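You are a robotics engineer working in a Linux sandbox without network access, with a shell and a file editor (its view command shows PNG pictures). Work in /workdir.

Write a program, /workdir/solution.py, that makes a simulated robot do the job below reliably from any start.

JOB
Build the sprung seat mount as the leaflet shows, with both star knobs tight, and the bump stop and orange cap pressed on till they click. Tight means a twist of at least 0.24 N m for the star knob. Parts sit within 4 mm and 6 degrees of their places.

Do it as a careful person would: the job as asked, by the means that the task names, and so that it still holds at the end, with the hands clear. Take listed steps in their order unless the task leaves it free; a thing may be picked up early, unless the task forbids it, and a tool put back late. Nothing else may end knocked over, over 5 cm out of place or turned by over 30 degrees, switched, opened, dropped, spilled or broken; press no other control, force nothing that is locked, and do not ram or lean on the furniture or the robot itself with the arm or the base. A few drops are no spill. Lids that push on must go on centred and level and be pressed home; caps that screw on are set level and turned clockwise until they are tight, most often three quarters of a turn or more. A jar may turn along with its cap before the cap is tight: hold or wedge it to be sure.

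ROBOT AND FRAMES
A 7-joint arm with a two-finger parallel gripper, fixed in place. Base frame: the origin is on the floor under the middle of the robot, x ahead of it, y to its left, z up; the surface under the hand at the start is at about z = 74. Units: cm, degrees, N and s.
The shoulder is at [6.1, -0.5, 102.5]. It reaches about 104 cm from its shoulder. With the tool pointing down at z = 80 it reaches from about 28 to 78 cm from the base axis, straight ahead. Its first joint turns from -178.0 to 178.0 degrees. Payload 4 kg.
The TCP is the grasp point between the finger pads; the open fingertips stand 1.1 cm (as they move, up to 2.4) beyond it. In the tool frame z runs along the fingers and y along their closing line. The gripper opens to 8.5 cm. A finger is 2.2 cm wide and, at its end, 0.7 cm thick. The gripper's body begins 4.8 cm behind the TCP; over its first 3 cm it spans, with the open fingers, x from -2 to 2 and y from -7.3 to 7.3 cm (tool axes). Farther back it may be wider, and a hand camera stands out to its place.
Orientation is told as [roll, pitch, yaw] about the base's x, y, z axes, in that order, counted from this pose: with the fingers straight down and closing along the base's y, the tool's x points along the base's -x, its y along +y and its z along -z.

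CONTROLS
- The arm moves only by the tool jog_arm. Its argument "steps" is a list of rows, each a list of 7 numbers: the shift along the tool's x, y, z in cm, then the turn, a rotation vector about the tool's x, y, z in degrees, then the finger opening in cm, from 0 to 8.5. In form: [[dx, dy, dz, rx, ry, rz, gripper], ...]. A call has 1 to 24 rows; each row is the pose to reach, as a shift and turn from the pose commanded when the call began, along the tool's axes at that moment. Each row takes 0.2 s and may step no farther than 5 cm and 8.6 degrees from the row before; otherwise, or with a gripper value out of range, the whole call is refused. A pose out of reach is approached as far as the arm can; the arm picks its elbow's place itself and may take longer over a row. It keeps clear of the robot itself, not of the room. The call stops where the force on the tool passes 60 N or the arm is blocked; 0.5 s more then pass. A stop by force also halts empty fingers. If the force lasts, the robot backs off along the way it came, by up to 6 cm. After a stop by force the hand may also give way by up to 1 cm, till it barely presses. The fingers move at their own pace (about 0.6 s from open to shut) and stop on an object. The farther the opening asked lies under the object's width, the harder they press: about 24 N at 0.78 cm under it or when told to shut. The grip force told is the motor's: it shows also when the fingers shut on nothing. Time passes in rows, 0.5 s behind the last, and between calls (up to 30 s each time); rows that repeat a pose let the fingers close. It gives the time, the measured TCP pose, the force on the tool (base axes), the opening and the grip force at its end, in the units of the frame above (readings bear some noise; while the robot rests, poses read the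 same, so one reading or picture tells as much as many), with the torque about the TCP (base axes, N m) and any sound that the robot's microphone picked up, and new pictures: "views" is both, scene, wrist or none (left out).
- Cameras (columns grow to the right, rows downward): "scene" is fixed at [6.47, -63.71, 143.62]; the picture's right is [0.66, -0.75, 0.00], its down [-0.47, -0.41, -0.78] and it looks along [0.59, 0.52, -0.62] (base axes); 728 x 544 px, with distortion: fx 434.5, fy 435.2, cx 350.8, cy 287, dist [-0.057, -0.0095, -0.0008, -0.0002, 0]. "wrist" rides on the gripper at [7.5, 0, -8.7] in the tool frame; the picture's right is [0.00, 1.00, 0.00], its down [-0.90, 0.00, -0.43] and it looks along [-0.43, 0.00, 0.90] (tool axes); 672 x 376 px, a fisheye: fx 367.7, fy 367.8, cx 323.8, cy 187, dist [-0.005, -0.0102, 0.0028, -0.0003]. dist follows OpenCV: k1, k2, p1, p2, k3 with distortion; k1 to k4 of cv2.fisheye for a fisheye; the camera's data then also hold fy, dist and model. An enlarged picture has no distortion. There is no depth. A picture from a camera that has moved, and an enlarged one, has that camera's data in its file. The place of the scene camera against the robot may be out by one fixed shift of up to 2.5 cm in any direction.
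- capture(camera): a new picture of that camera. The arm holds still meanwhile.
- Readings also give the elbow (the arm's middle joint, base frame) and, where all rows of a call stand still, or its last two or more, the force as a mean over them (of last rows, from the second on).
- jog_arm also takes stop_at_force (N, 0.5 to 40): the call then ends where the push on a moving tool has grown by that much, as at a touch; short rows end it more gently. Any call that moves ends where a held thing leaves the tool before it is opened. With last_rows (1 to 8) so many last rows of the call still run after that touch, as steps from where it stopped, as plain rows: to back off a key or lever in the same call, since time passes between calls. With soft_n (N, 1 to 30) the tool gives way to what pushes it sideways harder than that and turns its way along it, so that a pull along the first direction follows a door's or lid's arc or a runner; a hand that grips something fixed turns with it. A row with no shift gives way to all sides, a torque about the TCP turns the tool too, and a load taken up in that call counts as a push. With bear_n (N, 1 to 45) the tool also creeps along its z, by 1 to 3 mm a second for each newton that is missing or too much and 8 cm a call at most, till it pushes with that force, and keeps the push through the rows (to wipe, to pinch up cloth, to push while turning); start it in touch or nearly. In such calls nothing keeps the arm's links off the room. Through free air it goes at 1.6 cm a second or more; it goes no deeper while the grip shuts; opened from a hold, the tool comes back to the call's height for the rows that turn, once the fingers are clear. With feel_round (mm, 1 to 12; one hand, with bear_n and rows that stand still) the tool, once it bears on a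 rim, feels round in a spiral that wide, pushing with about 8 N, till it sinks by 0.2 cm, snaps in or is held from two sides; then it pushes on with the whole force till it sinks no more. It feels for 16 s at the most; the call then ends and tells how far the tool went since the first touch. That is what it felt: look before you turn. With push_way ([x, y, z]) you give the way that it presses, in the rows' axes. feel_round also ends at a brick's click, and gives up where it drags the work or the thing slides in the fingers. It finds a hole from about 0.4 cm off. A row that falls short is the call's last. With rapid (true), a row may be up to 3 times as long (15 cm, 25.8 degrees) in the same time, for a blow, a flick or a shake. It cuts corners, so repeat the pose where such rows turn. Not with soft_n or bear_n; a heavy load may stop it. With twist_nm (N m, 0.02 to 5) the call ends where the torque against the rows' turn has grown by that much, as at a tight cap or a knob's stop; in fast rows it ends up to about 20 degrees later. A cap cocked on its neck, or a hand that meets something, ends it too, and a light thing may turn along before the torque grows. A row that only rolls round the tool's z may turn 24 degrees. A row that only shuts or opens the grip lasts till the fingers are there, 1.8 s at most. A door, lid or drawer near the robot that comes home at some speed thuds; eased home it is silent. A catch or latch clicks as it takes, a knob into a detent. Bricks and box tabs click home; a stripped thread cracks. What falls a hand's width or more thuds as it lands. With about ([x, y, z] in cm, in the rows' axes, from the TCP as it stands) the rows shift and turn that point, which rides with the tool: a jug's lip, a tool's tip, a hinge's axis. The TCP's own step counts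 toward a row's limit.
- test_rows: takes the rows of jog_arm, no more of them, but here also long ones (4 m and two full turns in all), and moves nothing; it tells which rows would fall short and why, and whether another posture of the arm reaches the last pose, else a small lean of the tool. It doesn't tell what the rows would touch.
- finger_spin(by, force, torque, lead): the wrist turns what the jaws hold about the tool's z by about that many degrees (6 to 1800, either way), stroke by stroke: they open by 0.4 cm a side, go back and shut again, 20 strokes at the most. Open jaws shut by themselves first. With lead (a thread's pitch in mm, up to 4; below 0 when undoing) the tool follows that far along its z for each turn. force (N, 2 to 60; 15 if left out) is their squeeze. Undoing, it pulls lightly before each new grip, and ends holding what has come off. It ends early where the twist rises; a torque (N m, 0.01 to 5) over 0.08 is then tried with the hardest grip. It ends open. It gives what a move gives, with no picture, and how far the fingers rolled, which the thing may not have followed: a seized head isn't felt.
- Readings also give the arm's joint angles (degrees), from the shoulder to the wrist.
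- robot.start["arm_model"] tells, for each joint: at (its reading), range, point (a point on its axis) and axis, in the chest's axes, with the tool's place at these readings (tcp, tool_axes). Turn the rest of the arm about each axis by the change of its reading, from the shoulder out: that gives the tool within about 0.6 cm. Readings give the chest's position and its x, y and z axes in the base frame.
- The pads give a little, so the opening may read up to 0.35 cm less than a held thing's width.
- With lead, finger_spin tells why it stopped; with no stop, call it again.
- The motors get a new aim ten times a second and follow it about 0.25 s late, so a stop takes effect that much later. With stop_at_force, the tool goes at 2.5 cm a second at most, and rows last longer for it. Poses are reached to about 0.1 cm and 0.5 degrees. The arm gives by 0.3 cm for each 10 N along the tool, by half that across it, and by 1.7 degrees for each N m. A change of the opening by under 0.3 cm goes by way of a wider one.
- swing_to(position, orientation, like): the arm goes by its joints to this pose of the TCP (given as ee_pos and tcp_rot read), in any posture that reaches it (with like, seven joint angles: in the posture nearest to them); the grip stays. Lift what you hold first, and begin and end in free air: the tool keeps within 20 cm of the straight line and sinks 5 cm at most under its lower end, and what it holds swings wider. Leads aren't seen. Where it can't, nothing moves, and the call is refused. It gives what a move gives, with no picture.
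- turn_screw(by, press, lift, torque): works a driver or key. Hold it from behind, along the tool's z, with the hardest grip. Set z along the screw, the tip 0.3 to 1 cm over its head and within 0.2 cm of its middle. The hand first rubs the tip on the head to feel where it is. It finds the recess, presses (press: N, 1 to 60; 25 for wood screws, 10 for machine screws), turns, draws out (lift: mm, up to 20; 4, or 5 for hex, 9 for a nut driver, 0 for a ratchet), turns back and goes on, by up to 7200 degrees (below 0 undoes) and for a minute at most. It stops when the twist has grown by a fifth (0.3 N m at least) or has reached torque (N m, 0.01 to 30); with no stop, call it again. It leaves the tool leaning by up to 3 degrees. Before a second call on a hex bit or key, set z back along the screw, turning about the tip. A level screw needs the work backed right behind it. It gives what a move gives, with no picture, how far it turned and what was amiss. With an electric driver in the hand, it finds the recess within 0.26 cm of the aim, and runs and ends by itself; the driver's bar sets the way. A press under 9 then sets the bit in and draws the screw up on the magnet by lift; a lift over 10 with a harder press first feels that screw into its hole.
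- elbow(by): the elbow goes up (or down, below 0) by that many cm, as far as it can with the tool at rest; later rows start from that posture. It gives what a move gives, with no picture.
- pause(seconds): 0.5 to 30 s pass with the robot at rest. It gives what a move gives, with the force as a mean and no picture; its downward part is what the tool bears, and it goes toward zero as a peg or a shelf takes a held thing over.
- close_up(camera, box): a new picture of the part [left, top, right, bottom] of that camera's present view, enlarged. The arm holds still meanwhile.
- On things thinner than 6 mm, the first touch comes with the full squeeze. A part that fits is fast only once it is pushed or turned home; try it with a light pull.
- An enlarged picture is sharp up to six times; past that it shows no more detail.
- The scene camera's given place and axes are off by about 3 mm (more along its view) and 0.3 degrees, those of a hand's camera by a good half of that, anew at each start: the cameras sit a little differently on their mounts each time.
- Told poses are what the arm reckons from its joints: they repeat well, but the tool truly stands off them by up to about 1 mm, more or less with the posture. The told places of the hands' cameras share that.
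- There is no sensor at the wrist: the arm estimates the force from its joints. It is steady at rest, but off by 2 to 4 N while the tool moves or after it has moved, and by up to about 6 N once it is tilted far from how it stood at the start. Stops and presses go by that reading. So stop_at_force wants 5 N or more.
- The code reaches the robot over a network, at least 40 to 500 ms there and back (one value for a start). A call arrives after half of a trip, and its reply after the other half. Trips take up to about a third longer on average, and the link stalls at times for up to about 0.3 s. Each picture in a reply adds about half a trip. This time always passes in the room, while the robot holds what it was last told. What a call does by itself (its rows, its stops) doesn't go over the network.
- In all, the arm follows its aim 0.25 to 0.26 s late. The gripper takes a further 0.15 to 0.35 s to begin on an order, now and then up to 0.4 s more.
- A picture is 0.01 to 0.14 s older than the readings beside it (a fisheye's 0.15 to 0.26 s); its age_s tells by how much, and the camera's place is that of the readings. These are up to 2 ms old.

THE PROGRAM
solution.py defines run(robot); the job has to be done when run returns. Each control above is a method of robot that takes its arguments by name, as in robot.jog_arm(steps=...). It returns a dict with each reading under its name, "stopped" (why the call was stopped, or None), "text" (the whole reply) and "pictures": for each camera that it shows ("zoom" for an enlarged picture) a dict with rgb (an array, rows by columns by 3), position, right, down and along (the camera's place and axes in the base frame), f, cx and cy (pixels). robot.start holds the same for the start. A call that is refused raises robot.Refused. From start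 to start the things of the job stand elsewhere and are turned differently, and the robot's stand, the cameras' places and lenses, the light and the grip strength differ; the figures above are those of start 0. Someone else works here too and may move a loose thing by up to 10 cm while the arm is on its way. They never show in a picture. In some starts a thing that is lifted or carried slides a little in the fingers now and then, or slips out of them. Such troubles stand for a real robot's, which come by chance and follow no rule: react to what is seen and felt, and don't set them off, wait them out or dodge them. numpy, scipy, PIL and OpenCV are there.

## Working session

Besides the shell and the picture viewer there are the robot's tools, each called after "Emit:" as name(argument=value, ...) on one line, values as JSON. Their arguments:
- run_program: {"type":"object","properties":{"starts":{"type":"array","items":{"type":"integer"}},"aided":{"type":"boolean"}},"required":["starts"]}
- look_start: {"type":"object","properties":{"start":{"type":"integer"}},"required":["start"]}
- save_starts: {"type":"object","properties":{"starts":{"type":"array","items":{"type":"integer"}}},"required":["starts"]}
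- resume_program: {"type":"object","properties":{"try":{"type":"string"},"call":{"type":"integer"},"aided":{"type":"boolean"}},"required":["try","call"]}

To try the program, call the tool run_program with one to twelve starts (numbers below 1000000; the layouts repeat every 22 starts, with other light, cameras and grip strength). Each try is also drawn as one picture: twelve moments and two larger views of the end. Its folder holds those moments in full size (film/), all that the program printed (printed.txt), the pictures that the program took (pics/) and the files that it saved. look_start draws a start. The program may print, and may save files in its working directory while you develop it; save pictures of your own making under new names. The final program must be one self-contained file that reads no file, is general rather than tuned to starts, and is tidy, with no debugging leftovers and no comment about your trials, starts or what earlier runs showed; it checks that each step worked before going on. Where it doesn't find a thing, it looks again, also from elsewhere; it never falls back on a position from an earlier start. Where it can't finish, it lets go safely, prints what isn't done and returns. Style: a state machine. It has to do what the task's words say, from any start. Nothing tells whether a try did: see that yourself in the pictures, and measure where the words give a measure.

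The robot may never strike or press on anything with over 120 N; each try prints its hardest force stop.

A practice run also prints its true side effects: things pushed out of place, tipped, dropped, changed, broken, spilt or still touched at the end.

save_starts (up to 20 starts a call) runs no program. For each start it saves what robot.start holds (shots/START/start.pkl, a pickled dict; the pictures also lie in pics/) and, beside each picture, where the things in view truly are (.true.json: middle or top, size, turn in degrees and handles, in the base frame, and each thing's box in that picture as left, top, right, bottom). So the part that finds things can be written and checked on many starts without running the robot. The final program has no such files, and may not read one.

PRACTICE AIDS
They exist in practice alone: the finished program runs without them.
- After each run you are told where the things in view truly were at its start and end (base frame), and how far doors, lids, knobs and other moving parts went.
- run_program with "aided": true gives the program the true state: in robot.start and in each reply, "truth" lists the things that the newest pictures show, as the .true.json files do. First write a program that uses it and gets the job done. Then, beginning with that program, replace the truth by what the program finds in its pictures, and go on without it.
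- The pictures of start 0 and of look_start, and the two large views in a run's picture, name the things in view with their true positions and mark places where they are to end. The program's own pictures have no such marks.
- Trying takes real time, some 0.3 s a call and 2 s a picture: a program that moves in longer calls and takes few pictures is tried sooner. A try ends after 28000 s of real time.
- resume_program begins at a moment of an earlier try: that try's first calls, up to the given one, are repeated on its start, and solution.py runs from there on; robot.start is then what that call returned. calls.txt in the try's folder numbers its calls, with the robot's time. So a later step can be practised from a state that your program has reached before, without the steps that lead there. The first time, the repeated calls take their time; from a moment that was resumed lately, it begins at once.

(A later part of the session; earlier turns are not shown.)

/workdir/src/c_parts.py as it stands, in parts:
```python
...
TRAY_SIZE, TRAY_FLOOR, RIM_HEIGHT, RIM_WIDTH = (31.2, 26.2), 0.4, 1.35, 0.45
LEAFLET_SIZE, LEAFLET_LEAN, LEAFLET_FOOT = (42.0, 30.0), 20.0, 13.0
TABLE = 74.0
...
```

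```bash
cd /workdir; cat src/i_plan.py dev/load.py dev/base_exp.py dev/mont.py tmp/v7.py
```

```text
# ----------------------------------------------------------------------------- planning

BOX_MARGINS = np.array([0.0, 0.05, 0.2, 0.3] * 2 + [0.6] * 4)
FINGERS = [0, 1, 4, 5]


def room(tool, opening, points, boxes=slice(None)):
    """The gap (cm) between the hand and the nearest of these points, or the table under its body."""
    low, high = (corner[boxes] for corner in hand_boxes(opening))
    local = tool.local(points)
    local = local[((local > low.min(0) - 3) & (local < high.max(0) + 3)).all(1)]
    outside = np.maximum(np.maximum(low[:, None] - local, local - high[:, None]), 0)
    gaps = np.sqrt(np.einsum('ijk,ijk->ij', outside, outside).min(1, initial=9.0))
    heights = tool.apply(box_corners(low, high))[..., 2].min(1) - TABLE - TRAY_FLOOR
    margins = BOX_MARGINS[boxes]
    return float((np.where(margins > 0.1, np.minimum(gaps, heights), gaps) - margins).min())


def lowest(tool, opening, load=None):
    """The height of the lowest point of the hand and of its load (a Thing in the tool frame)."""
    points = box_corners(*hand_boxes(opening)).reshape(-1, 3)
    if load is not None:
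        points = np.vstack([points] + load.shape.outlines(load.pose))
    return tool.apply(points)[:, 2].min()


def lifted(tool, opening, load, height):
    """The pose raised until all of it is above the height, and drawn in where that is too far."""
    tool = tool.raised(max(0.0, height - lowest(tool, opening, load)))
    for _ in range(8):
        if np.linalg.norm(tool.p - HAND_LENGTH * tool.axis - SHOULDER) < UPPER_ARM + FOREARM - 1.3:
            break
        tool = tool.shifted(-0.7 * level(azimuth(tool.p)))
    return tool


def twist_change(a, b):
    return abs(tool_coordinates(a)[5] - tool_coordinates(b)[5])


def lean_in_hand(tool, part):
    """The angle between the part's axis and the hand's."""
    return angle_between(-tool.axis, part.axis)


def upright(thing):
    """A part that is the same either way up counts as standing on its lower end."""
    if thing.kind.reversible and thing.pose.tilt > 90:
        return thing.pose.turned(turn(thing.pose.R[:, 0] * 180), thing.middle)
    return thing.pose


class Grasp:
    """Where the tool goes, how wide it opens, and how wide the part is there."""

    def __init__(self, tool, opening, width, cost):
        self.tool, self.opening, self.width, self.cost = tool, opening, width, cost


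def grasp_axes(kind, part):
    """Tool axes that close across the part's axis, each with a cost for how it will be held."""
    standing = part.tilt < 45 or part.tilt > 135
    across = unit(np.cross(part.axis, UP))
    spins = range(0, 360, 10) if standing else [heading(across @ part.R) + half for half in (0, 180)]
    for spin in spins:
        closing = part.R @ level(spin)
        if abs(closing[2]) > 0.42:
            continue
        cost = 0.0
        if kind is KNOB and standing:
            cost = abs(wrap(spin, 60)) / 12
        elif kind is PLATE:
            cost = 1.5 * abs(np.sin(np.radians(spin)))
        for lean in range(-180, 180, 6):
            along = turn(closing * lean) @ -part.axis
            if along[2] < -0.5:
                again = 3.0 if abs(lean) > kind.most_lean else 0.0
                yield np.c_[np.cross(closing, along), closing, along], cost + again + abs(lean) / 18


def plan_grasp(world, thing, now, without=None):
    """The best grasp on a loose part, or None. without: a thing to leave out of account."""
    kind, part = thing.kind, upright(thing)
    low, high, width = kind.band if part.tilt < 30 else kind.girth
    widest = 4.0 if kind is KNOB else width
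    grip_point = part.apply(UP * (low + high) / 2)
    band = part.apply(np.outer(np.linspace(low, high, 21), UP))
    points = world.obstacles(thing, without)
    points = points[np.linalg.norm(points - grip_point, axis=1) < 45]
    close_by = points[np.linalg.norm(points - grip_point, axis=1) < 9]
    own = thing.points
    floor = max(world.floor_under(thing.middle, thing), own[:, 2].min() - 0.3)
    ledge = low if kind.girth[2] > width else None
    tip = fingertip(width)

    options = []
    for axes, cost in grasp_axes(kind, part):
        rough = Pose(grip_point - axes[:, 2] * (tip - 0.5), axes)
        if strain(rough) <= 1:
            options.append((cost + 2.5 * strain(rough) + twist_change(rough, now) / 400, axes))
    best = None
    for cost, axes in sorted(options, key=lambda option: option[0]):
        if best is not None and cost > best.cost:
            break
        for offset, over_rim in itertools.product((0.0, -0.4, 0.4, -0.75, 0.75), (False, True)):
            corners = np.array([[x - offset, y * (width / 2 + 0.7), 0] for x in (-1.1, 1.1) for y in (-1, 1)])
            corners = grip_point + corners @ axes.T
            limit = TABLE + RIM_HEIGHT + 0.12 if over_rim else floor + 0.13
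            depth = min(max((high - low) / 2 + 0.4, 1.0), (corners[:, 2].min() - limit) / -axes[2, 2])
            if ledge is not None:
                depth = min(depth, (part.local(corners)[:, 2].min() - ledge - 0.1) / -(axes[:, 2] @ part.axis))
            tool = Pose(grip_point - axes @ [offset, 0, tip - depth], axes)
            on_pad = tool.local(band)
            contact = (high - low) * ((np.abs(on_pad[:, 0]) < 1.0) & (on_pad[:, 2] < tip)).mean()
            if contact < 0.35:
                continue
            for gap, narrow in ((0.9, 0.0), (0.5, 0.4), (0.25, 1.2)):
                total = cost + narrow + 1.2 * abs(offset) + 4 * max(0.0, min(high - low, 1.0) - contact)
                if best is not None and total >= best.cost:
                    break
                opening = min(widest + 2 * gap, FULL_OPENING)
                space = min(room(tool, size, close_by, FINGERS) for size in (opening, width))
                if space < 0.1 or room(tool, opening, own) < 0.05:
                    continue
                space = min(space, room(tool, opening, points))
                total += 4 * max(0.0, 0.6 - space)
                if space >= 0.1 and (best is None or total < best.cost):
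                    best = Grasp(tool, opening, width, total)
    return best


def plan_look(world, point, now, distance, shun=()):
    """A pose from which the hand camera has a clear, steep view of the point.

    shun: camera places that have been tried.
    """
    points, solids = world.obstacles(), world.near(point, 25)
    rim = point + 2.0 * np.array([level(angle) for angle in range(0, 360, 60)])
    options = []
    for twist, lean, side in itertools.product(range(-135, 136, 45), range(-48, 25, 8), (0, -14, 14)):
        axes = tool_axes(azimuth(point), (side, lean), twist)
        tool = Pose(point - axes @ [3.0, 0, distance - 9.0], axes)
        tool = tool.shifted(tool.axis * min(0.0, lowest(tool, FULL_OPENING) - world.safe_height()) / -axes[2, 2])
        eye = tool.apply(CAMERA_IN_TOOL.p)
        cost = (3 * strain(tool) + (angle_between(eye - point, UP) / 25) ** 2 + (abs(lean) + abs(side)) / 40
                + twist_change(tool, now) / 200 + 3 * sum(np.linalg.norm(eye - old) < 6 for old in shun))
        options.append((cost + (20 if strain(tool) > 1 else 0), tool, eye))
    best = (np.inf, None)
    for cost, tool, eye in sorted(options, key=lambda option: option[0]):
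        if cost > best[0]:
            break
        hidden = sum(shape.hides(pose.local(rim), pose.local(eye)).mean() for shape, pose in solids
                     if flat_distance(pose.p, point) > 2.5)
        cost += 4 * hidden + 10 * max(0.0, 1.5 - room(tool, FULL_OPENING, points))
        best = min(best, (cost, tool), key=lambda option: option[0])
    return best[1]


def tool_for(load, part, spin):
    """The tool pose that puts the load's axis on the part pose's, turned by spin about it."""
    return Pose(part.p, part.R @ turn_z(spin)) @ load.pose.inverse()


def plan_mounting(world, load, seat, opening, now):
    """The spin for mounting the load at the seat, and how far short of it the hand must stop."""
    kind, points = load.kind, world.obstacles()
    points = points[np.linalg.norm(points - seat.p, axis=1) < 45]
    best = (np.inf, None, None)
    for spin in (0, 180) if kind is PLATE else range(0, 360, 10):
        tool = tool_for(load, seat, spin)
        above = lifted(tool, opening, load, world.safe_height())
        effort = max(strain(tool), strain(above))
        cost = 3 * effort + twist_change(tool, now) / 300
        if kind is KNOB:
            cost = 3 * effort + abs(tool_coordinates(tool)[5] - 125) / 20
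        if effort > 1 or cost > best[0]:
            continue
        for short in np.arange(0, 4.6, 0.3) if kind is SEAT else (0.0,):
            space = min(room(tool.raised(short), size, points) for size in (opening, opening + 1.2))
            if space >= 0.15:
                best = min(best, (cost + 0.3 * short + 2 * max(0.0, 1.2 - space), spin, short))
                break
    return best[1:] if best[1] is not None else None


def free_spots(world, radius, shun=()):
    """Places on the table or in a tray with room for a part and for the hand, roomiest first."""
    tree = cKDTree(world.obstacles()[:, :2])
    spots = []
    for bearing, reach in itertools.product(range(-60, 76, 4), range(38, 67, 4)):
        spot = around(bearing, reach, TABLE + 0.7)
        spot[2] = world.floor_under(spot)
        space = min(tree.query(spot[:2])[0], world.edge_distance(spot) - 2) - radius
        if space > 1.5 and all(flat_distance(spot, place) > radius + keep_off for place, keep_off in shun):
            spots.append((min(space, 6.0) - abs(reach - 50) / 8, spot))
    return [spot for _, spot in sorted(spots, key=lambda item: -item[0])]


def plan_set_down(world, load, opening, now, shun):
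    """A tool pose that stands the load on a free spot, as near to upright as the hand allows."""
    kind, points = load.kind, world.obstacles()
    spots = free_spots(world, load.shape.radius, shun)
    spots = sorted(spots[:24], key=lambda spot: flat_distance(spot, now.p))[:8]
    closing = load.pose.R.T @ [0.0, 1.0, 0.0]
    for tilt in (tilt for tilt in (0, 90, 180) if tilt in kind.tilts):
        best = (np.inf, None)
        for spot, spin, way in itertools.product(spots, range(0, 360, 20), (1, -1) if tilt == 90 else (1,)):
            part = Pose(spot, turn_z(spin) @ turn(way * tilt * unit(closing * [1, 1, 0])))
            hull = np.vstack(load.shape.outlines(part))
            part = part.shifted(spot - [*hull.mean(0)[:2], hull[:, 2].min()])
            tool = part @ load.pose.inverse()
            drop = max(0.0, spot[2] + 0.1 - lowest(tool, opening))
            tool = tool.raised(drop)
            effort = max(strain(tool), strain(lifted(tool, opening, load, world.safe_height())))
            cost = 3 * effort + 3 * drop + flat_distance(spot, now.p) / 40 + twist_change(tool, now) / 400
            if tilt == 90:
                along = -unit(part.axis + UP)
                across = unit(np.cross(along, UP))
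                cost += 3 * min(strain(Pose(spot, np.c_[np.cross(y, along), y, along])) for y in (across, -across))
            if effort <= 1 and drop < 0.8 and cost < best[0] and room(tool, opening + 1.5, points) > 0.1:
                best = (cost, tool)
        if best[1] is not None:
            return best[1]
    return None


def plan_nudge(world, thing):
    """A shift along its floor that brings a hemmed-in part into the open, and the pose to start from."""
    points = world.obstacles(thing)
    tree = cKDTree(points[points[:, 2] > thing.points[:, 2].min() + 0.2][:, :2])

    def merit(shift):
        way = thing.middle + np.outer([0.25, 0.5, 0.75, 1.0], shift)
        gaps = tree.query(way[:, :2])[0]
        return (np.minimum(gaps, thing.shape.radius + 2.5).sum() - max(0.0, reach_of(way[-1]) - 70) / 2
                - 3 * max(0.0, 4 - world.edge_distance(way[-1])))

    shift = max((3.0 * level(angle) for angle in range(0, 360, 15)), key=merit)
    top = np.r_[thing.middle[:2], thing.points[:, 2].max()]
    options = []
    for twist in range(-120, 121, 20):
        tool = tool_pose(eased(np.r_[azimuth(top), reach_of(top), top[2] + 2.4, 0, 0, twist]))
        pads = tool.apply([[x, 0, fingertip(0)] for x in (-1.1, 1.1)])
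        tool = tool.shifted(top - (pads.mean(0) if tool.tilt > 176 else pads[pads[:, 2].argmin()]))
        space = min(room(tool.shifted(share * shift).raised(0.3), 0.0, points) for share in (0, 1))
        options.append((min(space, 1.0) - strain(tool) - abs(twist) / 500, space, tool))
    _, space, tool = max(options, key=lambda option: option[0])
    return (tool, shift) if space > 0.05 else None


def plan_route(world, arm, goal, load):
    """Poses that rise clear of everything, pass the leaflet, and end at or above the goal."""
    faces = np.vstack(world.leaflet_faces(1.5) + [np.zeros((1, 3))])
    tree, opening = cKDTree(faces), max(arm.grip, arm.opening)
    best = (-np.inf, None)
    for extra, inward in itertools.product((0, 6, 12), (0, 8, 16)):
        height = world.safe_height() + extra
        stops = [lifted(pose, opening, load, height) for pose in (arm.aim, goal)]
        if inward:
            a, b = (tool_coordinates(stop) for stop in stops)
            reach = max(min(a[1], b[1], 70) - inward + 8, 36)
            stops[1:1] = [tool_pose(eased(np.r_[c[0], min(c[1], reach), c[2], 0, 0, c[5]])) for c in (a, b)]
        way = [lifted(pose, opening, load, height) for pose in stops[:1] + arm.arcs(stops)]
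        space = min(room(pose, opening, faces) for pose in way)
        if load is not None:
            space = min(space, *(tree.query(pose.apply(load.points))[0].min() for pose in way))
        merit = min(space, 1.5) - 3 * max(0.0, max(strain(pose) for pose in way) - 1.3)
        if merit > best[0] + 0.2:
            best = merit, way
        if merit >= 1.5:
            break
    way = [arm.aim] + best[1]
    return [pose for a, b in zip(way, way[1:]) if apart(a, b) for pose in straight(a, b)]
import glob, pickle, sys, time, json
sys.path.insert(0,'/workdir/dev')
from mont import mont
for f in sorted(glob.glob('/workdir/src/[a-z]_*.py')): exec(compile(open(f).read(),f,'exec'))
np.set_printoptions(precision=3,suppress=True,linewidth=160)
def load(run,mount=Pose()):
    return [(t,View(pic,Pose(p,R),o,mount)) for t,pic,p,R,o in pickle.load(open(f'/workdir/runs/{run}/log.pkl','rb'))]
def overlay(fit,im=None,text=''):
    v=fit.view
    if im is None: im=v.rgb[:,:,::-1].copy()
    if hasattr(fit,'shown'):
        for u,s in zip(v.project(fit.pose.apply(fit.points)),fit.shown):
            cv2.circle(im,(int(u[0]*16),int(u[1]*16)),22,(0,255,0) if s>.5 else (255,0,255),-1,cv2.LINE_AA,4)
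    cv2.putText(im,text,(5,30),0,0.9,(0,0,0),5); cv2.putText(im,text,(5,30),0,0.9,(255,255,255),2)
    return im
NAMES={k.name:k for k in ROUND_KINDS+(PLATE,)}; NAMES['pivot cap']=CAP
def truth_of(run):
    import os
    f=f'/workdir/runs/{run}/truth.pkl'
    if os.path.exists(f): return pickle.load(open(f,'rb'))
    sys.path.insert(0,'/workdir/tmp'); from truth import truth
    return truth(int(run.split('start')[1]))
RUNS=['017_start1']+[f'018_start{s}' for s in (2,3,5,7,12,17,19)]+[f'007_start{s}' for s in (4,8,15)]
import pickle
np.set_printoptions(precision=2,suppress=True,linewidth=170)
STD=('t','ee_pos','tcp_rot','contact_force','wrist_torque','opening','grasp_force','joint angles','elbow','chest position','chest axes','mean force',"joints allow a turn about the tool's z of")
LOG=[]
_pic=Arm.picture
def _picture(self,box):
    v=_pic(self,box); LOG.append(v); return v
Arm.picture=_picture
def save():
    pickle.dump([('',dict(rgb=v.rgb,f=v.f,cx=v.centre[0],cy=v.centre[1],position=v.told.p,right=v.told.R[:,0],down=v.told.R[:,1],along=v.told.R[:,2]),v.tool.p,v.tool.R,v.opening) for v in LOG],open('log.pkl','wb'))
def say(a,tag):
    d=a.reply
    print(f"{tag:7s} t{d['t']:.0f} p{np.array(d['ee_pos'])} d{a.pose.p-a.aim.p} F{np.round(a.force,1)} op {d['opening']} g {d['grasp_force']}",[l[:150 if 'by as much as was asked' not in l else 17] for l in d['text'].split('\n') if l.split(':')[0] not in STD and 'truth' not in l and l.strip()] or '')
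def down(p,yaw):
    tw=wrap(yaw-90-azimuth(p),180)
    return Pose(p,tool_axes(azimuth(p),(0,0),tw))
def go(a,goal,z=99):
    P=[]; s=a.aim
    if s.p[2]<z-1: P=straight(s,Pose([*s.p[:2],z],s.R)); s=P[-1]
    top=Pose([*goal.p[:2],max(z,goal.p[2])],goal.R)
    a.follow(P+a.arc(s,top),free=True); a.line(goal,hold=1,free=True)
def pick(a,kind,xyz,yaw,tipz,squeeze=.9,clo=None,R=None):
    guess=Pose(xyz,turn_z(yaw) if R is None else R)
    clo=azimuth(guess.p)+90 if clo is None else clo
    a.grip=8.5
    go(a,down(guess.p+UP*(kind.shape.height+7),clo))
    v=a.look_at(guess.apply(kind.shape.points))
    f=Fit(v,kind.shape,guess,[.3,.3,.03,.3,.3,3],search=.6,colour=kind.colour)
    print('fit',kind.name,f.pose.p,round(f.support,2))
    a.grip=min(8.5,kind.width+2.0)
    g=down(f.pose.p+UP*(tipz+fingertip(kind.width)),clo)
    a.line(g.raised(1.5),hold=1,free=True); a.line(g,stop_at_force=10)
    a.set_grip(kind.width-squeeze); say(a,'shut')
    held=a.pose.inverse()@f.pose
    a.line(a.aim.raised(6),hold=1)
    return inhand(a,kind,held)
def inhand(a,kind,held):
    g=a.pose@held
    v=a.look_at(g.apply(kind.shape.points),.7)
    f=Fit(v,kind.shape,g,[.2,.05,.2,1,3,3],axes=a.pose.R,colour=kind.colour)
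    h=a.pose.inverse()@f.pose
    print('held',h.p,'was',held.p,'tilt',rotvec(h.R@held.R.T),round(f.support,2),round(f.seen,2))
    return h
def tool_for(held,goal,clo):
    R=down(goal,clo).R
    R=align(R@held.axis,UP)@R
    return Pose(goal-R@held.p,R)
_read=Arm.read
def _rd(self,reply):
    _read(self,reply)
    if reply['stopped'] and 'by as much as was asked' not in reply['stopped']: print('STOP',reply['stopped'])
    if 'heard' in reply: print('HEARD',reply['heard'],reply['t'])
Arm.read=_rd
BASE0=Pose([49.3,-4.42,73.97],turn_z(88.2))
import sys,cv2,numpy as np
def mont(files,out,cols=2,w=700,label=True):
    ims=[]
    for f in files:
        im=cv2.imread(f) if isinstance(f,str) else f
        im=cv2.resize(im,(w,int(im.shape[0]*w/im.shape[1])),interpolation=cv2.INTER_AREA)
        if label and isinstance(f,str): cv2.putText(im,f.split('/')[-1][:-4],(3,14),0,0.45,(0,255,255),1)
        ims.append(im)
    rows=[]
    for i in range(0,len(ims),cols):
        r=ims[i:i+cols]; h=max(x.shape[0] for x in r)
        r=[np.pad(x,((0,h-x.shape[0]),(0,0),(0,0))) for x in r]+[np.zeros((h,w,3),np.uint8)]*(cols-len(r))
        rows.append(np.hstack(r))
    cv2.imwrite(out,np.vstack(rows))
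if __name__=='__main__':
    mont(sys.argv[3:],'/workdir/tmp/a.png',int(sys.argv[1]),int(sys.argv[2]))
exec(open('/workdir/dev/load.py').read())
np.set_printoptions(precision=2)
for run in sys.argv[1:] or RUNS:
    V=[v for t,v in load(run) if t in('','survey')][:6]; T=truth_of(run)
    t0=time.time(); w=World(); w.survey(V); dt=time.time()-t0
    pickle.dump((w.trays,w.leaflet,w.base,w.table,[(t.kind and t.kind.name,t.pose) for t in w.loose]),open(f'tmp/w_{run}.pkl','wb'))
    out=[]; used=set(); errs=[]; sc=[]
    for th in T:
        if th['name']=='mount base': out.append(f"base {flat_distance(w.base.p,th['centre']):.2f} {wrap(heading(w.base.R[:,0])-th['yaw'],180):.1f}"); continue
        if th['name'] not in NAMES: continue
        c=min(w.loose,key=lambda t:flat_distance(t.middle,th['centre'])); d=flat_distance(c.middle,th['centre'])
        if d<2: used.add(id(c))
        if d>.6 or c.kind is not NAMES[th['name']] or abs(c.pose.tilt-th['tilt'])>7: out.append(f"BAD {th['name']}{th['centre']} t{th['tilt']} -> {c.kind and c.kind.name} d{d:.1f} t{c.pose.tilt:.0f} s{c.score:.2f} q{c.detail:.1f}")
        else: errs.append(d); sc.append(c.score)
    out+=[f"EXTRA {t.kind and t.kind.name} {t.colour} {t.middle} s{t.score:.2f}" for t in w.loose if id(t) not in used and t.kind is not CAP]
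    print(run,f'{dt:.0f}s trays {len(w.trays)} leaf',w.leaflet is not None,'caps',sum(t.kind is CAP for t in w.loose),f'err {max(errs):.2f} minscore {min(sc):.2f}',*out,sep=' | ')
```

View /workdir/start0/pics/000_scene.png

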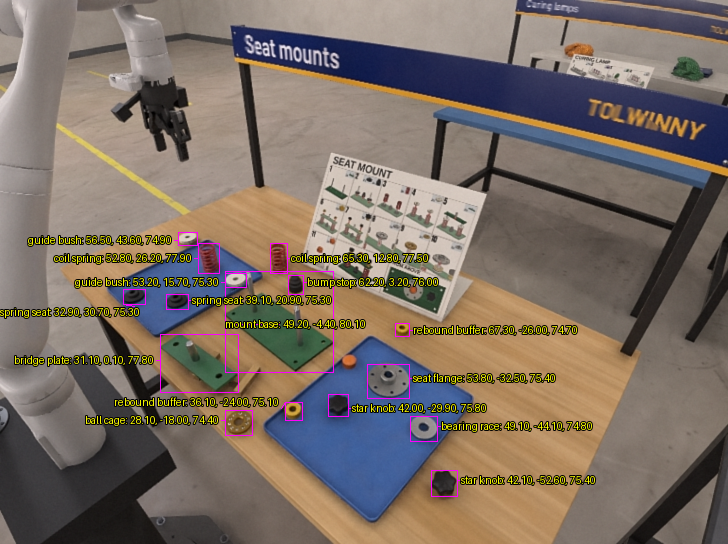

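```bash
cd /workdir; sed -i 's/(42.0, 30.0), 20.0, 13.0/(42.0, 30.0), 29.0, 19.0/' src/c_parts.py; ls runs/002_start0/pics runs/003_start0/pics | head -60; time python tmp/v7.py
```

```text
runs/002_start0/pics:
000_scene.json
000_scene.png
000_wrist.json
000_wrist.png
001_zoom.json
001_zoom.png
002_zoom.json
002_zoom.png
003_zoom.json
003_zoom.png
004_zoom.json
004_zoom.png
005_zoom.json
005_zoom.png
006_zoom.json
006_zoom.png
007_zoom.json
007_zoom.png
008_zoom.json
008_zoom.png

runs/003_start0/pics:
000_scene.json
000_scene.png
000_wrist.json
000_wrist.png
003_wrist.json
003_wrist.png
017_start1 | 9s trays 2 leaf | True | caps | 1 | err 0.39 minscore 1.31 | base 0.31 0.1 | EXTRA rebound buffer yellow [14.55 92.87 75.54] s1.33
018_start2 | 10s trays 2 leaf | True | caps | 1 | err 0.33 minscore 1.28 | base 0.20 0.5 | EXTRA None yellow [24.17 94.71 74.98] s0.00 | EXTRA None pale [83.27 10.63 75.9 ] s0.00 | EXTRA None yellow [17.66 88.82 75.  ] s0.00
018_start3 | 10s trays 2 leaf | True | caps | 1 | err 0.45 minscore 1.38 | base 0.24 0.1 | BAD guide bush[36.4, 38.6, 75.3] t0 -> guide bush d0.2 t15 s1.64 q7.7 | EXTRA None yellow [22.46 87.03 75.1 ] s0.00
018_start5 | 10s trays 2 leaf | True | caps | 1 | err 0.48 minscore 1.27 | base 0.14 0.0 | BAD guide bush[61.3, 19.3, 75.1] t9 -> guide bush d0.4 t0 s1.53 q7.4 | EXTRA None yellow [67.04 64.84 75.1 ] s0.00
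018_start7 | 11s trays 2 leaf | True | caps | 1 | err 0.55 minscore 1.32 | base 0.41 -0.0 | BAD coil spring[59.9, 69.9, 77.5] t0 -> coil spring d1.2 t96 s1.42 q4.9 | BAD coil spring[14.9, 58.6, 77.5] t0 -> coil spring d0.7 t4 s1.46 q6.2 | BAD rebound buffer[68.2, 37.2, 74.7] t0 -> rebound buffer d0.7 t0 s1.50 q6.0 | BAD ball cage[68.2, 2.1, 74.8] t0 -> ball cage d0.7 t0 s1.29 q6.4 | BAD seat flange[81.0, 18.9, 75.4] t0 -> seat flange d0.7 t0 s1.63 q6.5 | BAD star knob[62.9, -2.7, 75.4] t0 -> star knob d0.7 t86 s1.22 q7.8 | EXTRA None red [60.43 76.58 77.5 ] s0.00 | EXTRA rebound buffer yellow [20.49 91.65 75.53] s1.19
018_start12 | 10s trays 2 leaf | True | caps | 1 | err 0.43 minscore 1.39 | base 0.15 -0.4 | BAD star knob[86.9, 10.9, 75.4] t0 -> star knob d0.5 t168 s1.19 q6.7 | EXTRA rebound buffer yellow [14.72 92.39 75.53] s1.32
018_start17 | 11s trays 2 leaf | True | caps | 1 | err 0.35 minscore 1.47 | base 0.20 0.3 | BAD bridge plate[30.0, -5.1, 77.9] t7 -> spring seat d16.4 t0 s1.58 q6.9 | EXTRA None yellow [66.66 55.56 75.08] s0.00
018_start19 | 10s trays 2 leaf | True | caps | 1 | err 0.24 minscore 1.32 | base 0.02 -0.4 | EXTRA None yellow [19.19 90.11 75.13] s0.00
007_start4 | 11s trays 2 leaf | True | caps | 1 | err 0.60 minscore 1.35 | base 0.39 0.4 | EXTRA rebound buffer yellow [21.61 84.93 75.53] s1.11
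007_start8 | 11s trays 2 leaf | True | caps | 1 | err 0.53 minscore 1.25 | base 0.36 -0.1 | EXTRA None yellow [24.22 95.21 74.97] s0.00 | EXTRA None yellow [17.64 89.19 75.09] s0.00
007_start15 | 8s trays 2 leaf | True | caps | 1 | err 0.44 minscore 1.31 | base 0.17 0.5 | BAD ball cage[33.9, -11.0, 74.5] t0 -> ball cage d1.6 t92 s1.31 q4.3 | EXTRA None yellow [67.11 60.51 75.02] s0.00
real	1m50.669s
user	1m48.827s
sys	0m1.939s
```

```bash
cd /workdir; python dev/mont.py 3 500 runs/002_start0/pics/00[1-6]_zoom.png; cat runs/018_start7/printed.txt | head -30; cat dev/exp10.py; ls runs/018_start7; cat tmp/truth.py
```

```text
def run(robot):
    a=Arm(robot)
    a.follow(a.arc(a.aim,tool_pose([70,50,106,0,0,0])),free=True); print(a.joints)
    for r,z in ((36,92),(36,104),(50,92),(50,104),(70,92),(49,111)):
        lean=-24 if z>110 else 0
        g=tool_pose([72,r,z,0,lean,0]); a.follow(a.arc(a.aim,g),free=True)
        for b in range(78,115,6):
            g=tool_pose([b,r,z,0,lean,0]); ok=a.follow(a.arc(a.aim,g),free=True)
            if not ok or np.linalg.norm(a.pose.p-g.p)>.5: break
        print(r,z,'got',round(azimuth(a.pose.p)),np.round(a.joints).astype(int).tolist(),a.reply['elbow'])
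        g=tool_pose([72,r,z,0,lean,0]); a.follow(a.arc(a.aim,g),free=True)
calls.txt
film
film.png
log.pkl
pics
printed.txt
solution.py
truth.pkl
import json, numpy as np
def truth(s):
    th={}
    for c in ('scene','wrist'):
        for t in json.load(open(f'/workdir/shots/{s}/pics/000_{c}.true.json'))['things']:
            th[(t['name'],tuple(t['centre']))]=t
    return list(th.values())
```

View /workdir/tmp/a.png

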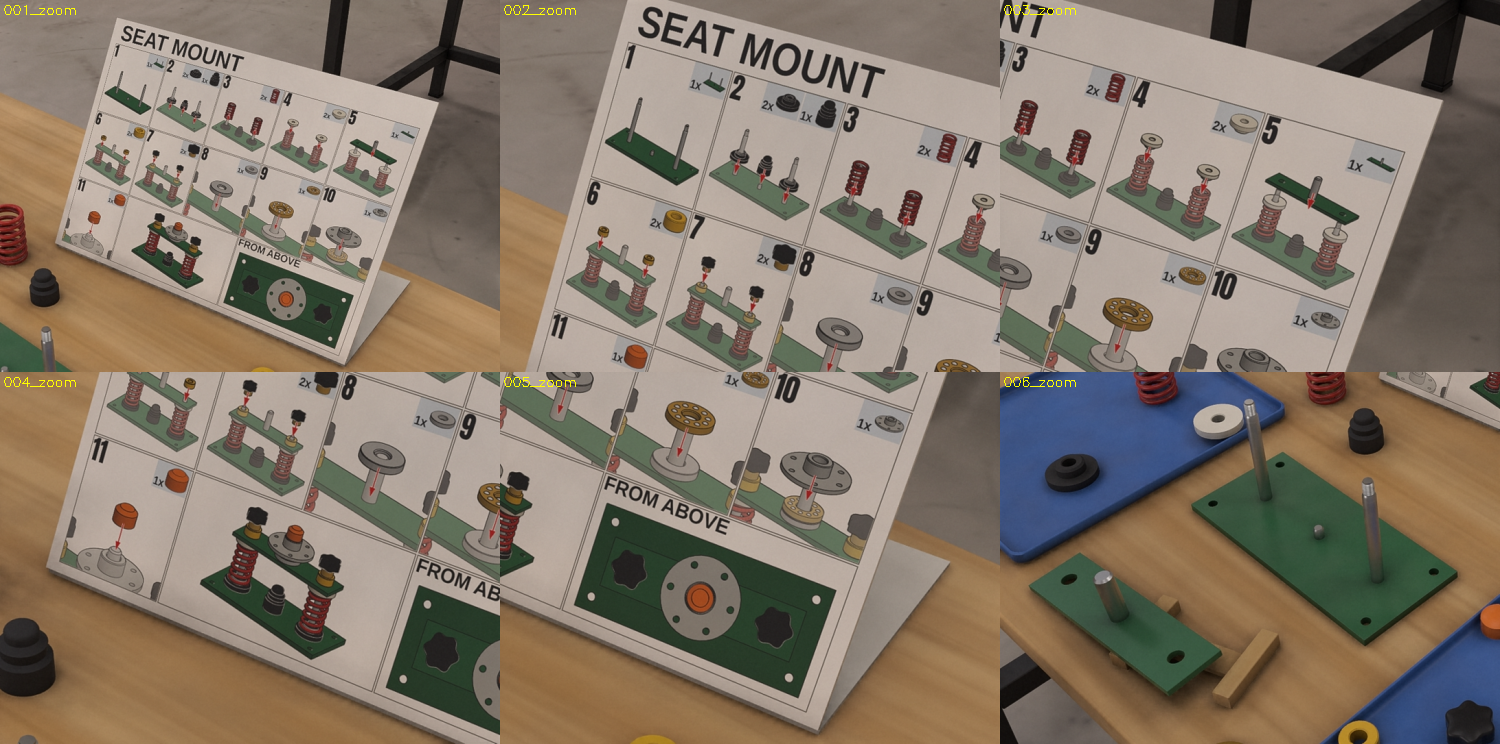

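```bash
cd /workdir; for f in 4 5 6 7 8; do echo "## $f"; cat dev/exp$f.py; done; cat runs/011_start0/printed.txt | cut -c1-170 | tail -50; tail -5 runs/011_start0/calls.txt | cut -c1-200; cat tmp/m3h.py | head -30
```

```text
## 4
def put(a,h,base,px,top,clo,depth,op,z=99):
    t=tool_for(h,base.apply([px,0,top]),clo)
    go(a,t.raised(1.0),z=z)
    a.line(t.raised(-depth),stop_at_force=7); say(a,'down'); print('bottom at',base.local((a.pose@h).p))
    if op: a.set_grip(op); a.line(a.aim.raised(10))
def run(robot):
    a=Arm(robot); base=BASE0; a.grip=3.3
    clo=heading(base.R[:,0])+90
    put(a,Pose([0,0,6.6],TOOL_DOWN),base,-8,POST_TOP,clo,12,6,101)
    for xyz,px in (([53.2,15.7,74.4],8),([56.5,43.6,74.0],-8)):
        h=pick(a,BUSH,xyz,0,0.6)
        put(a,h,base,px,POST_TOP,clo,6,7)
    guess=Pose([31.1,0.1,75.1],turn_z(91))
    a.grip=8.5; go(a,down(guess.p+UP*20,91))
    v=a.look_at(guess.apply(PLATE.shape.points),2)
    best=None
    for tilt in (-6,6):
        g=Pose(guess.p,guess.R@turn([0,tilt,0]))
        f=Fit(v,PLATE.shape,g,[.4,.4,.4,3,3,3],search=1,colour='green')
        print(f.pose.p,f.pose.tilt,f.support)
        if best is None or f.evidence>best.evidence: best=f
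    P=best.pose
    g=down(P.apply([0,0,1.2+2.35]),91); g=Pose(g.p,align(UP,P.axis)@g.R)
    a.grip=4; a.line(g.shifted(P.axis*5),hold=1,free=True); a.line(g,stop_at_force=10); a.set_grip(0); say(a,'shut')
    held=a.pose.inverse()@P
    a.line(down(g.p+UP*10,91),hold=1); h=inhand(a,PLATE,held)
    R=down(base.p,88).R; yaw=wrap(heading(base.R[:,0])-heading((R@h.R)[:,0]),180)
    R=turn_z(yaw)@align(R@h.axis,UP)@R
    t=Pose(base.apply([0,0,POST_TOP])-R@h.p,R)
    go(a,t.raised(1.5).shifted(-R[:,0]*4.5)); a.look_at(np.vstack([base.apply([[8,0,12],[-8,0,12]]),(a.pose@h).apply(PLATE.shape.points)]))
    a.line(t.raised(1),hold=1,free=True)
    a.line(t.raised(-5),stop_at_force=8); say(a,'down'); print('bottom at',base.local((a.pose@h).p))
    a.set_grip(4); a.line(a.aim.raised(10))
    for xyz,px in (([36.1,-24.0,74.4],8),([67.3,-26.0,74.0],-8)):
        h=pick(a,BUFFER,xyz,0,0.35)
        put(a,h,base,px,POST_TOP,clo,4,5)
    go(a,down(base.p+UP*26,clo-90)); a.look_at(base.apply(BASE.points))
    h=pick(a,KNOB,[42.0,-29.9,74.4],-133,1.0,clo=-133+30)
    put(a,h,base,8,POST_TOP,clo,2,0)
    a.look_at((a.pose@h).apply(KNOB.shape.points),2)
    save()
## 5
def put(a,h,base,px,top,clo,depth,op,z=99,f=10):
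    t=tool_for(h,base.apply([px,0,top]),clo)
    go(a,t.raised(1.0),z=z)
    a.line(t.raised(-depth),stop_at_force=f); say(a,'down'); print('bottom at',base.local((a.pose@h).p))
    if op: a.set_grip(op); a.line(a.aim.raised(10))
def spin(a,**k):
    a.read(a.robot.finger_spin(**k)); a.aim=a.pose; a.grip=min(a.opening,8.5); say(a,'spin'); print(a.reply['tcp_rot'],a.joints[6],a.reply['wrist_torque'],{k:v for k,v in a.reply.items() if k not in STD+('text','pictures')})
def run(robot):
    a=Arm(robot); base=BASE0; a.grip=2.6
    spin(a,by=720,lead=1.5,torque=0.32)
    a.look_at(base.apply([[8,0,10],[8,0,15]]),2)
    for i in range(3):
        spin(a,by=1440,lead=1.5,torque=0.32)
        a.look_at(base.apply([[8,0,10],[8,0,15]]),2)
        if 'tight' in a.reply['text'] or 'twist' in a.reply['text']: break
    save()
## 6
def spin(a,**k):
    a.read(a.robot.finger_spin(**k)); a.aim=a.pose; a.grip=min(a.opening,8.5); say(a,'spin'); print(k,a.joints[6],a.reply['wrist_torque'])
def tr(a):
    r=a.robot.capture(camera='wrist')
    print([ {k:v for k,v in t.items() if k not in('size','box','tilt','name','foot_top_z')} for t in r['truth'] if t['name'] in('star knob','mount base') and t['centre'][2]>78])
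def run(robot):
    a=Arm(robot); base=BASE0
    tr(a)
    a.set_grip(0); a.follow([a.aim]*2); say(a,'shut'); print(a.reply['wrist_torque'])
    for i in range(8):
        a.follow([Pose(a.aim.p,a.aim.R@turn_z(1.5))]*3); print(i,a.reply['tcp_rot'],a.reply['wrist_torque'],a.opening)
    tr(a)
    a.set_grip(5.8)
    for T in (.45,.7,1.0,1.6):
        spin(a,by=60,lead=1.5,torque=T); tr(a)
## 7
def put(a,h,base,px,top,clo,depth,op,z=99,f=10):
    t=tool_for(h,base.apply([px,0,top]),clo)
    go(a,t.raised(1.0),z=z)
    a.line(t.raised(-depth),stop_at_force=f); say(a,'down'); print('bottom at',base.local((a.pose@h).p))
    if op: a.set_grip(op); a.line(a.aim.raised(10))
def spin(a,**k):
    a.read(a.robot.finger_spin(**k)); a.aim=a.pose; a.grip=min(a.opening,8.5); print(k,a.reply['t'],a.pose.p,a.reply['fingers rolled'],a.reply['strokes'],a.joints[6])
def run(robot):
    a=Arm(robot); base=BASE0;clo=heading(base.R[:,0])+90
    a.line(a.aim.raised(8))
    h=pick(a,KNOB,[42.1,-52.6,74],138,1.0,clo=138-120)
    put(a,h,base,-8,POST_TOP,clo,2,0)
    for i in range(6):
        spin(a,by=1800,lead=1.5,torque=.6)
        if a.stopped: break
    spin(a,by=90,lead=1.5,torque=.6)
    a.line(a.aim.raised(8))
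    h=pick(a,RACE,[49.1,-44.1,74.4],0,0.15)
    put(a,h,base,0,14.55,clo,6,6.5,z=101)
    h=pick(a,CAGE,[28.1,-18,74],0,0.15)
    put(a,h,base,0,14.55,clo,6,6.5,z=101)
    h=pick(a,FLANGE,[53.8,-32.5,74.4],0,0.7)
    put(a,h,base,0,14.55,clo,6,5,z=101)
    h=pick(a,CAP,[52,-23.8,74.4],0,0.3)
    put(a,h,base,0,14.55,clo,2,0,z=101,f=12)
    for i in range(5):
        a.line(a.aim.raised(-.25),hold=1); say(a,'press'); print(base.local((a.pose@h).p))
        if 'heard' in a.reply: break
    a.set_grip(5); a.line(a.aim.raised(12),hold=1); a.look_at(base.apply(BASE.points))
    save()
## 8
def pull(a):
    z=a.aim; p0=a.pose.p[2]
    a.follow([z.raised(.5),z.raised(1)]+[z.raised(1)]*2); print('pull',round(a.force[2],1),round(a.pose.p[2]-p0,2)); a.follow([z]*2)
def roll(a,deg,**k):
    n=int(np.ceil(abs(deg)/20)); s=a.aim
    rows=[[0,0,0,0,0,deg*(i+1)/n,a.grip] for i in range(n)]
    a.read(a.robot.jog_arm(steps=rows,**k)); a.aim=Pose(s.p,s.R@turn_z(deg))
    if 'bear_n' in k: a.aim=Pose([*s.p[:2],a.pose.p[2]],a.aim.R)
    say(a,'roll'); print(a.joints[6],a.reply['tcp_rot'])
def run(robot):
    a=Arm(robot); a.grip=2.5
    a.line(a.aim.raised(1)); roll(a,-220); a.aim=Pose([49.05,-12.42,a.aim.p[2]],a.aim.R); a.follow([a.aim]*2,free=True)
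    a.line(Pose([49.05,-12.42,90.2],a.aim.R),hold=1)
    a.line(a.aim.raised(-2),stop_at_force=8); say(a,'touch')
    for d in (20,40,60,90,90):
        roll(a,d,bear_n=6); pull(a)
    a.look_at(a.pose.apply([[0,0,0],[0,0,5]]),2)
    save()
down    t166 p[ 49.12 -12.48  82.07] d[ 0.07 -0.06 -0.  ] F[-1.  -1.5  1.8] op 4.21 g 19.4 ['stopped in row 3:']
bottom at [-8.05 -0.1   1.5 ]
fit guide bush [53.33 15.75 74.33] 1.0
shut    t180 p[53.52 15.72 77.4 ] d[ 0.19 -0.03  0.41] F[ 0.3 -1.4  5.7] op 4.99 g 23.6 
held [-0.07 -0.05  3.11] was [-0.2  -0.11  3.07] tilt [ 0.07 -0.1  -0.16] 0.92 0.99
down    t190 p[49.46  3.68 84.6 ] d[-0.11  0.06 -0.  ] F[-2.2  1.6  1.9] op 4.99 g 24.1 ['stopped in row 2:']
bottom at [8.06 0.12 7.52]
fit guide bush [56.68 43.69 73.89] 0.94
shut    t204 p[56.65 43.75 76.55] d[-0.03  0.06 -0.  ] F[-0.6  1.   2. ] op 4.91 g 23.9 
held [-0.08 -0.04  2.67] was [-0.02  0.05  2.66] tilt [ 0.39 -0.17 -0.02] 0.92 0.99
down    t215 p[ 48.99 -12.63  84.18] d[-0.04 -0.13 -0.  ] F[-2.7 -1.8  3.5] op 4.88 g 22.5 ['stopped in row 2:']
bottom at [-8.13  0.05  7.54]
[31.26  0.73 75.22] 6.229164965825711 0.3252433240413666
[31.33 -0.2  75.02] 6.573821778535192 0.8140210509300232
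shut    t229 p[31.17  0.16 78.56] d[-0.01 -0.02  0.01] F[-0.2 -0.4  0.8] op 1.6 g 23.5 
held [-0.06 -0.07  3.48] was [ 0.03 -0.03  3.56] tilt [ 0.05 -0.18 -0.18] 0.89 0.83
down    t239 p[49.37 -4.44 86.74] d[ 0.01  0.03 -0.  ] F[-1.2 -0.1 -4. ] op 1.6 g 23.1 ['stopped in row 2:']
bottom at [ 0.03 -0.01  9.29]
fit rebound buffer [ 36.19 -24.16  74.37] 0.92
shut    t252 p[ 36.36 -24.19  77.71] d[ 0.17 -0.02  0.26] F[-0.6  1.2  6.8] op 2.96 g 23.5 
held [-0.1   0.02  3.41] was [-0.16  0.09  3.34] tilt [-0.67 -0.2   0.38] 0.9 0.99
down    t262 p[49.54  3.68 87.9 ] d[-0.03  0.03 -0.  ] F[-1.6  1.9  0.4] op 2.96 g 23.7 ['stopped in row 2:']
bottom at [ 8.02  0.06 10.52]
fit rebound buffer [ 67.48 -26.23  73.95] 0.94
shut    t276 p[ 67.51 -26.27  76.67] d[ 0.03 -0.04  0.05] F[-0.8 -0.4  1.3] op 2.92 g 23.7 
held [-0.13 -0.02  2.71] was [-0.06 -0.01  2.72] tilt [0.31 0.22 1.17] 0.92 0.96
down    t284 p[ 49.05 -12.59  88.64] d[ 0.   -0.02 -0.  ] F[-0.8 -0.1  0.7] op 2.92 g 23.5 ['stopped in row 1:']
bottom at [-8.04 -0.01 11.96]
fit star knob [ 42.04 -30.23  74.36] 0.7
shut    t302 p[ 42.02 -30.27  77.64] d[-0.02 -0.04  0.01] F[-2.   0.4  0.9] op 3.86 g 23.8 
held [-0.03  0.01  3.32] was [ 0.01 -0.04  3.28] tilt [-0.32 -0.14  0.02] 0.99 1.0
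down    t311 p[49.54  3.73 89.27] d[-0.01  0.12 -0.  ] F[-1.8  1.9  2.4] op 3.82 g 23.8 ['stopped in row 1:']
bottom at [ 8.14  0.03 11.98]
178 303.2 s close_up
179 307.6 s jog_arm
180 309.0 s jog_arm
181 310.6 s jog_arm
182 310.9 s close_up
import sys; sys.path.insert(0,'/workdir/dev')
from meas import *; from mont import mont
L=load('005_start0'); cal=np.load('tmp/cal5.npy')
ims=[]
def fit(name,make,par,p0,yaw=0,tilt=(0,0),idx=None,ws=(20,14,10,8,6,5,4,3,3),free_tilt=False,show=(0,2),ps=.1):
    VS=[v for t,v in L if t in name.split()] if idx is None else [L[i][1] for i in idx]
    n=len(VS); x0=np.r_[p0,tilt,yaw,np.zeros(3*n),par]; x=x0.copy(); k=6+3*n
    def setv(x):
        for i,v in enumerate(VS): v.cal(cal,x[6+3*i:9+3*i])
    pose=lambda x: Pose(x[:3],turn([x[3],x[4],0])@turn_z(x[5]))
    for it,w in enumerate(ws):
        setv(x); sh=make(x[k:]); P=pose(x); M=[]
        for v in VS:
            eye=P.local(v.cam.p); X,T=sh.edges(eye); m=v.match(P.apply(X),T@P.R.T,w)
            # shape jacobian by nearest grid point
            G=lambda s: np.vstack([p.grid.reshape(-1,3) if hasattr(p,'grid') else p.edges(eye)[0] for p in s.pieces])
            g0=G(sh); j=np.argmin(np.linalg.norm(X[:,None]-g0[None],axis=2),1)
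            J=np.stack([(G(make(x[k:]+1e-4*e))[j]-g0[j])/1e-4 for e in np.eye(len(par))],-1)
            M.append((X,J,m))
        xs=x[k:].copy()
        def f(x):
            setv(x); P=pose(x)
            return np.r_[np.concatenate([((v.proj(P.apply(X+J@(x[k:]-xs)))-m[0])*m[1]).sum(1)*m[2]/(w/5) for v,(X,J,m) in zip(VS,M)]),x[6:k]/.005,(x-x0)[k:]/(.001 if it<2 else ps),(x-x0)[2]/(1 if free_tilt else .002),(x-x0)[3:5]/(10 if free_tilt else .01),(x-x0)[5]/30]
        x=least_squares(f,x,loss='soft_l1').x
    print(name,x[:6].round(2),x[k:].round(3),np.abs(x[6:k]).max().round(3))
    setv(x)
    for i in show: ims.append(draw(VS[i],pose(x).apply(M[i][0]),M[i][2][2]>0))
```

```bash
cd /workdir; for r in 012 013 014 015 016; do echo "## $r"; cut -c1-230 runs/${r}_start0/printed.txt | tail -14; done
```

```text
## 012
spin    t361 p[49.47  3.52 88.96] d[0. 0. 0.] F[-0.7  0.8  0.3] op 5.77 g 0.1 ['fingers rolled: 720.0', 'strokes: 5']
[0.5, -0.5, 88.0] -78.4 [-0.16, -0.14, -0.03] {'stopped': None, 'fingers rolled': 720.0, 'strokes': 5}
spin    t425 p[49.51  3.5  88.78] d[0. 0. 0.] F[-1.7  0.5 -0.1] op 5.77 g 0.0 ['fingers rolled: 840.0', 'strokes: 6']
[0.1, 0.4, -32.2] -175.6 [-0.01, -0.29, -0.18] {'stopped': None, 'fingers rolled': 840.0, 'strokes': 6}
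STOP the twist at the wrist rose to the torque asked for
spin    t453 p[49.48  3.52 88.83] d[0. 0. 0.] F[-0.6  1.3  0.9] op 5.81 g 0.0 ['fingers rolled: 150.0', 'strokes: 3', 'stopped: the twist at the wrist rose to the torque asked for']
[0.1, 0.0, 8.1] -143.0 [-0.19, -0.13, 0.13] {'stopped': 'the twist at the wrist rose to the torque asked for', 'fingers rolled': 150.0, 'strokes': 3}
## 013
STOP the twist at the wrist rose to the torque asked for
spin    t493 p[49.5   3.52 88.9 ] d[0. 0. 0.] F[-0.3  1.3  1.6] op 5.69 g 0.1 ['fingers rolled: 33.0', 'strokes: 3', 'stopped: the twist at the wrist rose to the torque asked for']
{'by': 60, 'lead': 1.5, 'torque': 0.45} -149.4 [-0.44, 0.04, -0.02]
[{'centre': [49.3, -4.4, 80.1], 'yaw': 88.0}, {'centre': [49.5, 3.6, 86.7], 'yaw': -32.0}]
STOP the twist at the wrist rose to the torque asked for
spin    t513 p[49.51  3.5  88.9 ] d[0. 0. 0.] F[-0.6  1.6  1.7] op 5.07 g 0.1 ['fingers rolled: 20.0', 'strokes: 2', 'stopped: the twist at the wrist rose to the torque asked for']
{'by': 60, 'lead': 1.5, 'torque': 0.7} -166.2 [-0.26, 0.07, -0.11]
[{'centre': [49.3, -4.4, 80.1], 'yaw': 88.0}, {'centre': [49.5, 3.6, 86.7], 'yaw': -52.0}]
spin    t528 p[49.53  3.5  88.91] d[0. 0. 0.] F[-0.2  0.3  1.2] op 5.07 g 0.0 ['fingers rolled: 60.0', 'strokes: 1']
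{'by': 60, 'lead': 1.5, 'torque': 1.0} -172.3 [-0.09, 0.1, -0.06]
[{'centre': [49.3, -4.4, 80.1], 'yaw': 88.0}, {'centre': [49.5, 3.6, 86.7], 'yaw': -72.0}]
spin    t543 p[49.55  3.51 88.92] d[0. 0. 0.] F[-0.8 -0.1  2.4] op 5.62 g 0.2 ['fingers rolled: 60.0', 'strokes: 1']
{'by': 60, 'lead': 1.5, 'torque': 1.6} -172.6 [-0.02, 0.0, -0.06]
[{'centre': [49.3, -4.4, 80.1], 'yaw': 88.0}, {'centre': [49.5, 3.6, 86.7], 'yaw': -72.0}]
## 014
down    t660 p[49.26 -4.55 87.75] d[-0.03 -0.13 -0.  ] F[-2.8 -0.7 -0.9] op 3.16 g 20.2 ['stopped in row 2:']
bottom at [-0.14  0.04 10.78]
fit orange cap [ 52.63 -23.43  74.35] 0.98
shut    t673 p[ 52.88 -23.48  77.7 ] d[ 0.25 -0.05  0.71] F[-1.6  2.2 10.9] op 2.77 g 23.5 
held [-0.02  0.05  3.36] was [-0.26  0.1   3.34] tilt [-1.39 -0.44 -0.27] 0.91 0.97
down    t682 p[49.3  -4.45 91.59] d[ 0.05 -0.05 -0.  ] F[-0.6  0.8  0.4] op 2.77 g 23.6 ['stopped in row 1:']
bottom at [-0.04 -0.06 14.26]
press   t683 p[49.3  -4.46 91.54] d[ 0.05 -0.06  0.2 ] F[-1.   0.7  3.5] op 2.77 g 23.9 
[-0.05 -0.06 14.21]
press   t684 p[49.27 -4.48 91.46] d[ 0.02 -0.08  0.37] F[-2.7  1.   8.3] op 2.77 g 23.9 
[-0.07 -0.02 14.13]
HEARD snap 685.3
press   t685 p[49.18 -4.56 90.95] d[-0.07 -0.16  0.11] F[-4.1 -0.9  5.9] op 2.77 g 23.6 ['heard: snap']
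[-0.15  0.06 13.62]
## 015
-74.8 [0.0, -0.2, 58.2]
pull -5.3 0.15
roll    t576 p[ 49.06 -12.58  89.37] d[ 0.02 -0.11  0.  ] F[ 1.  -0.2  4.6] op 3.35 g 23.7 
-100.1 [0.0, -0.1, 28.3]
pull -4.0 0.19
roll    t582 p[ 49.11 -12.56  89.39] d[ 0.07 -0.09  0.  ] F[-0.3 -0.4  6.2] op 3.35 g 23.3 
-126.0 [0.2, 0.3, -2.0]
pull -7.0 0.18
roll    t587 p[ 49.08 -12.53  89.37] d[ 0.04 -0.06  0.  ] F[-0.9 -0.4  4.7] op 3.35 g 24.2 
-151.6 [0.0, 0.0, -31.8]
pull -4.4 0.18
roll    t592 p[ 49.06 -12.53  89.38] d[ 0.02 -0.06  0.  ] F[-2.   1.4  5. ] op 3.35 g 24.0 
-176.6 [0.0, 0.1, -61.8]
pull -6.8 0.18
## 016
79.2 [0.1, 0.3, -72.1]
pull -0.9 0.77
roll    t581 p[ 49.08 -12.23  89.27] d[0.03 0.19 0.  ] F[0.8 2.  1.5] op 3.35 g 23.6 
45.9 [-0.2, 0.4, -111.9]
pull -18.7 0.0
roll    t586 p[ 49.   -12.48  89.24] d[-0.05 -0.06  0.  ] F[-5.2  1.4  7.1] op 3.35 g 23.6 
-2.6 [-0.2, 0.1, -171.9]
pull -15.0 0.02
roll    t592 p[ 49.01 -12.7   89.19] d[-0.04 -0.28  0.  ] F[-8.1 -5.4  3.7] op 3.35 g 23.5 
-76.0 [0.1, 0.0, 97.9]
pull -14.0 0.02
roll    t598 p[ 49.02 -12.41  89.17] d[-0.03  0.01  0.  ] F[-10.9  -1.5   6.8] op 3.35 g 23.7 
-150.7 [0.1, 0.0, 8.4]
pull -14.4 0.0
```

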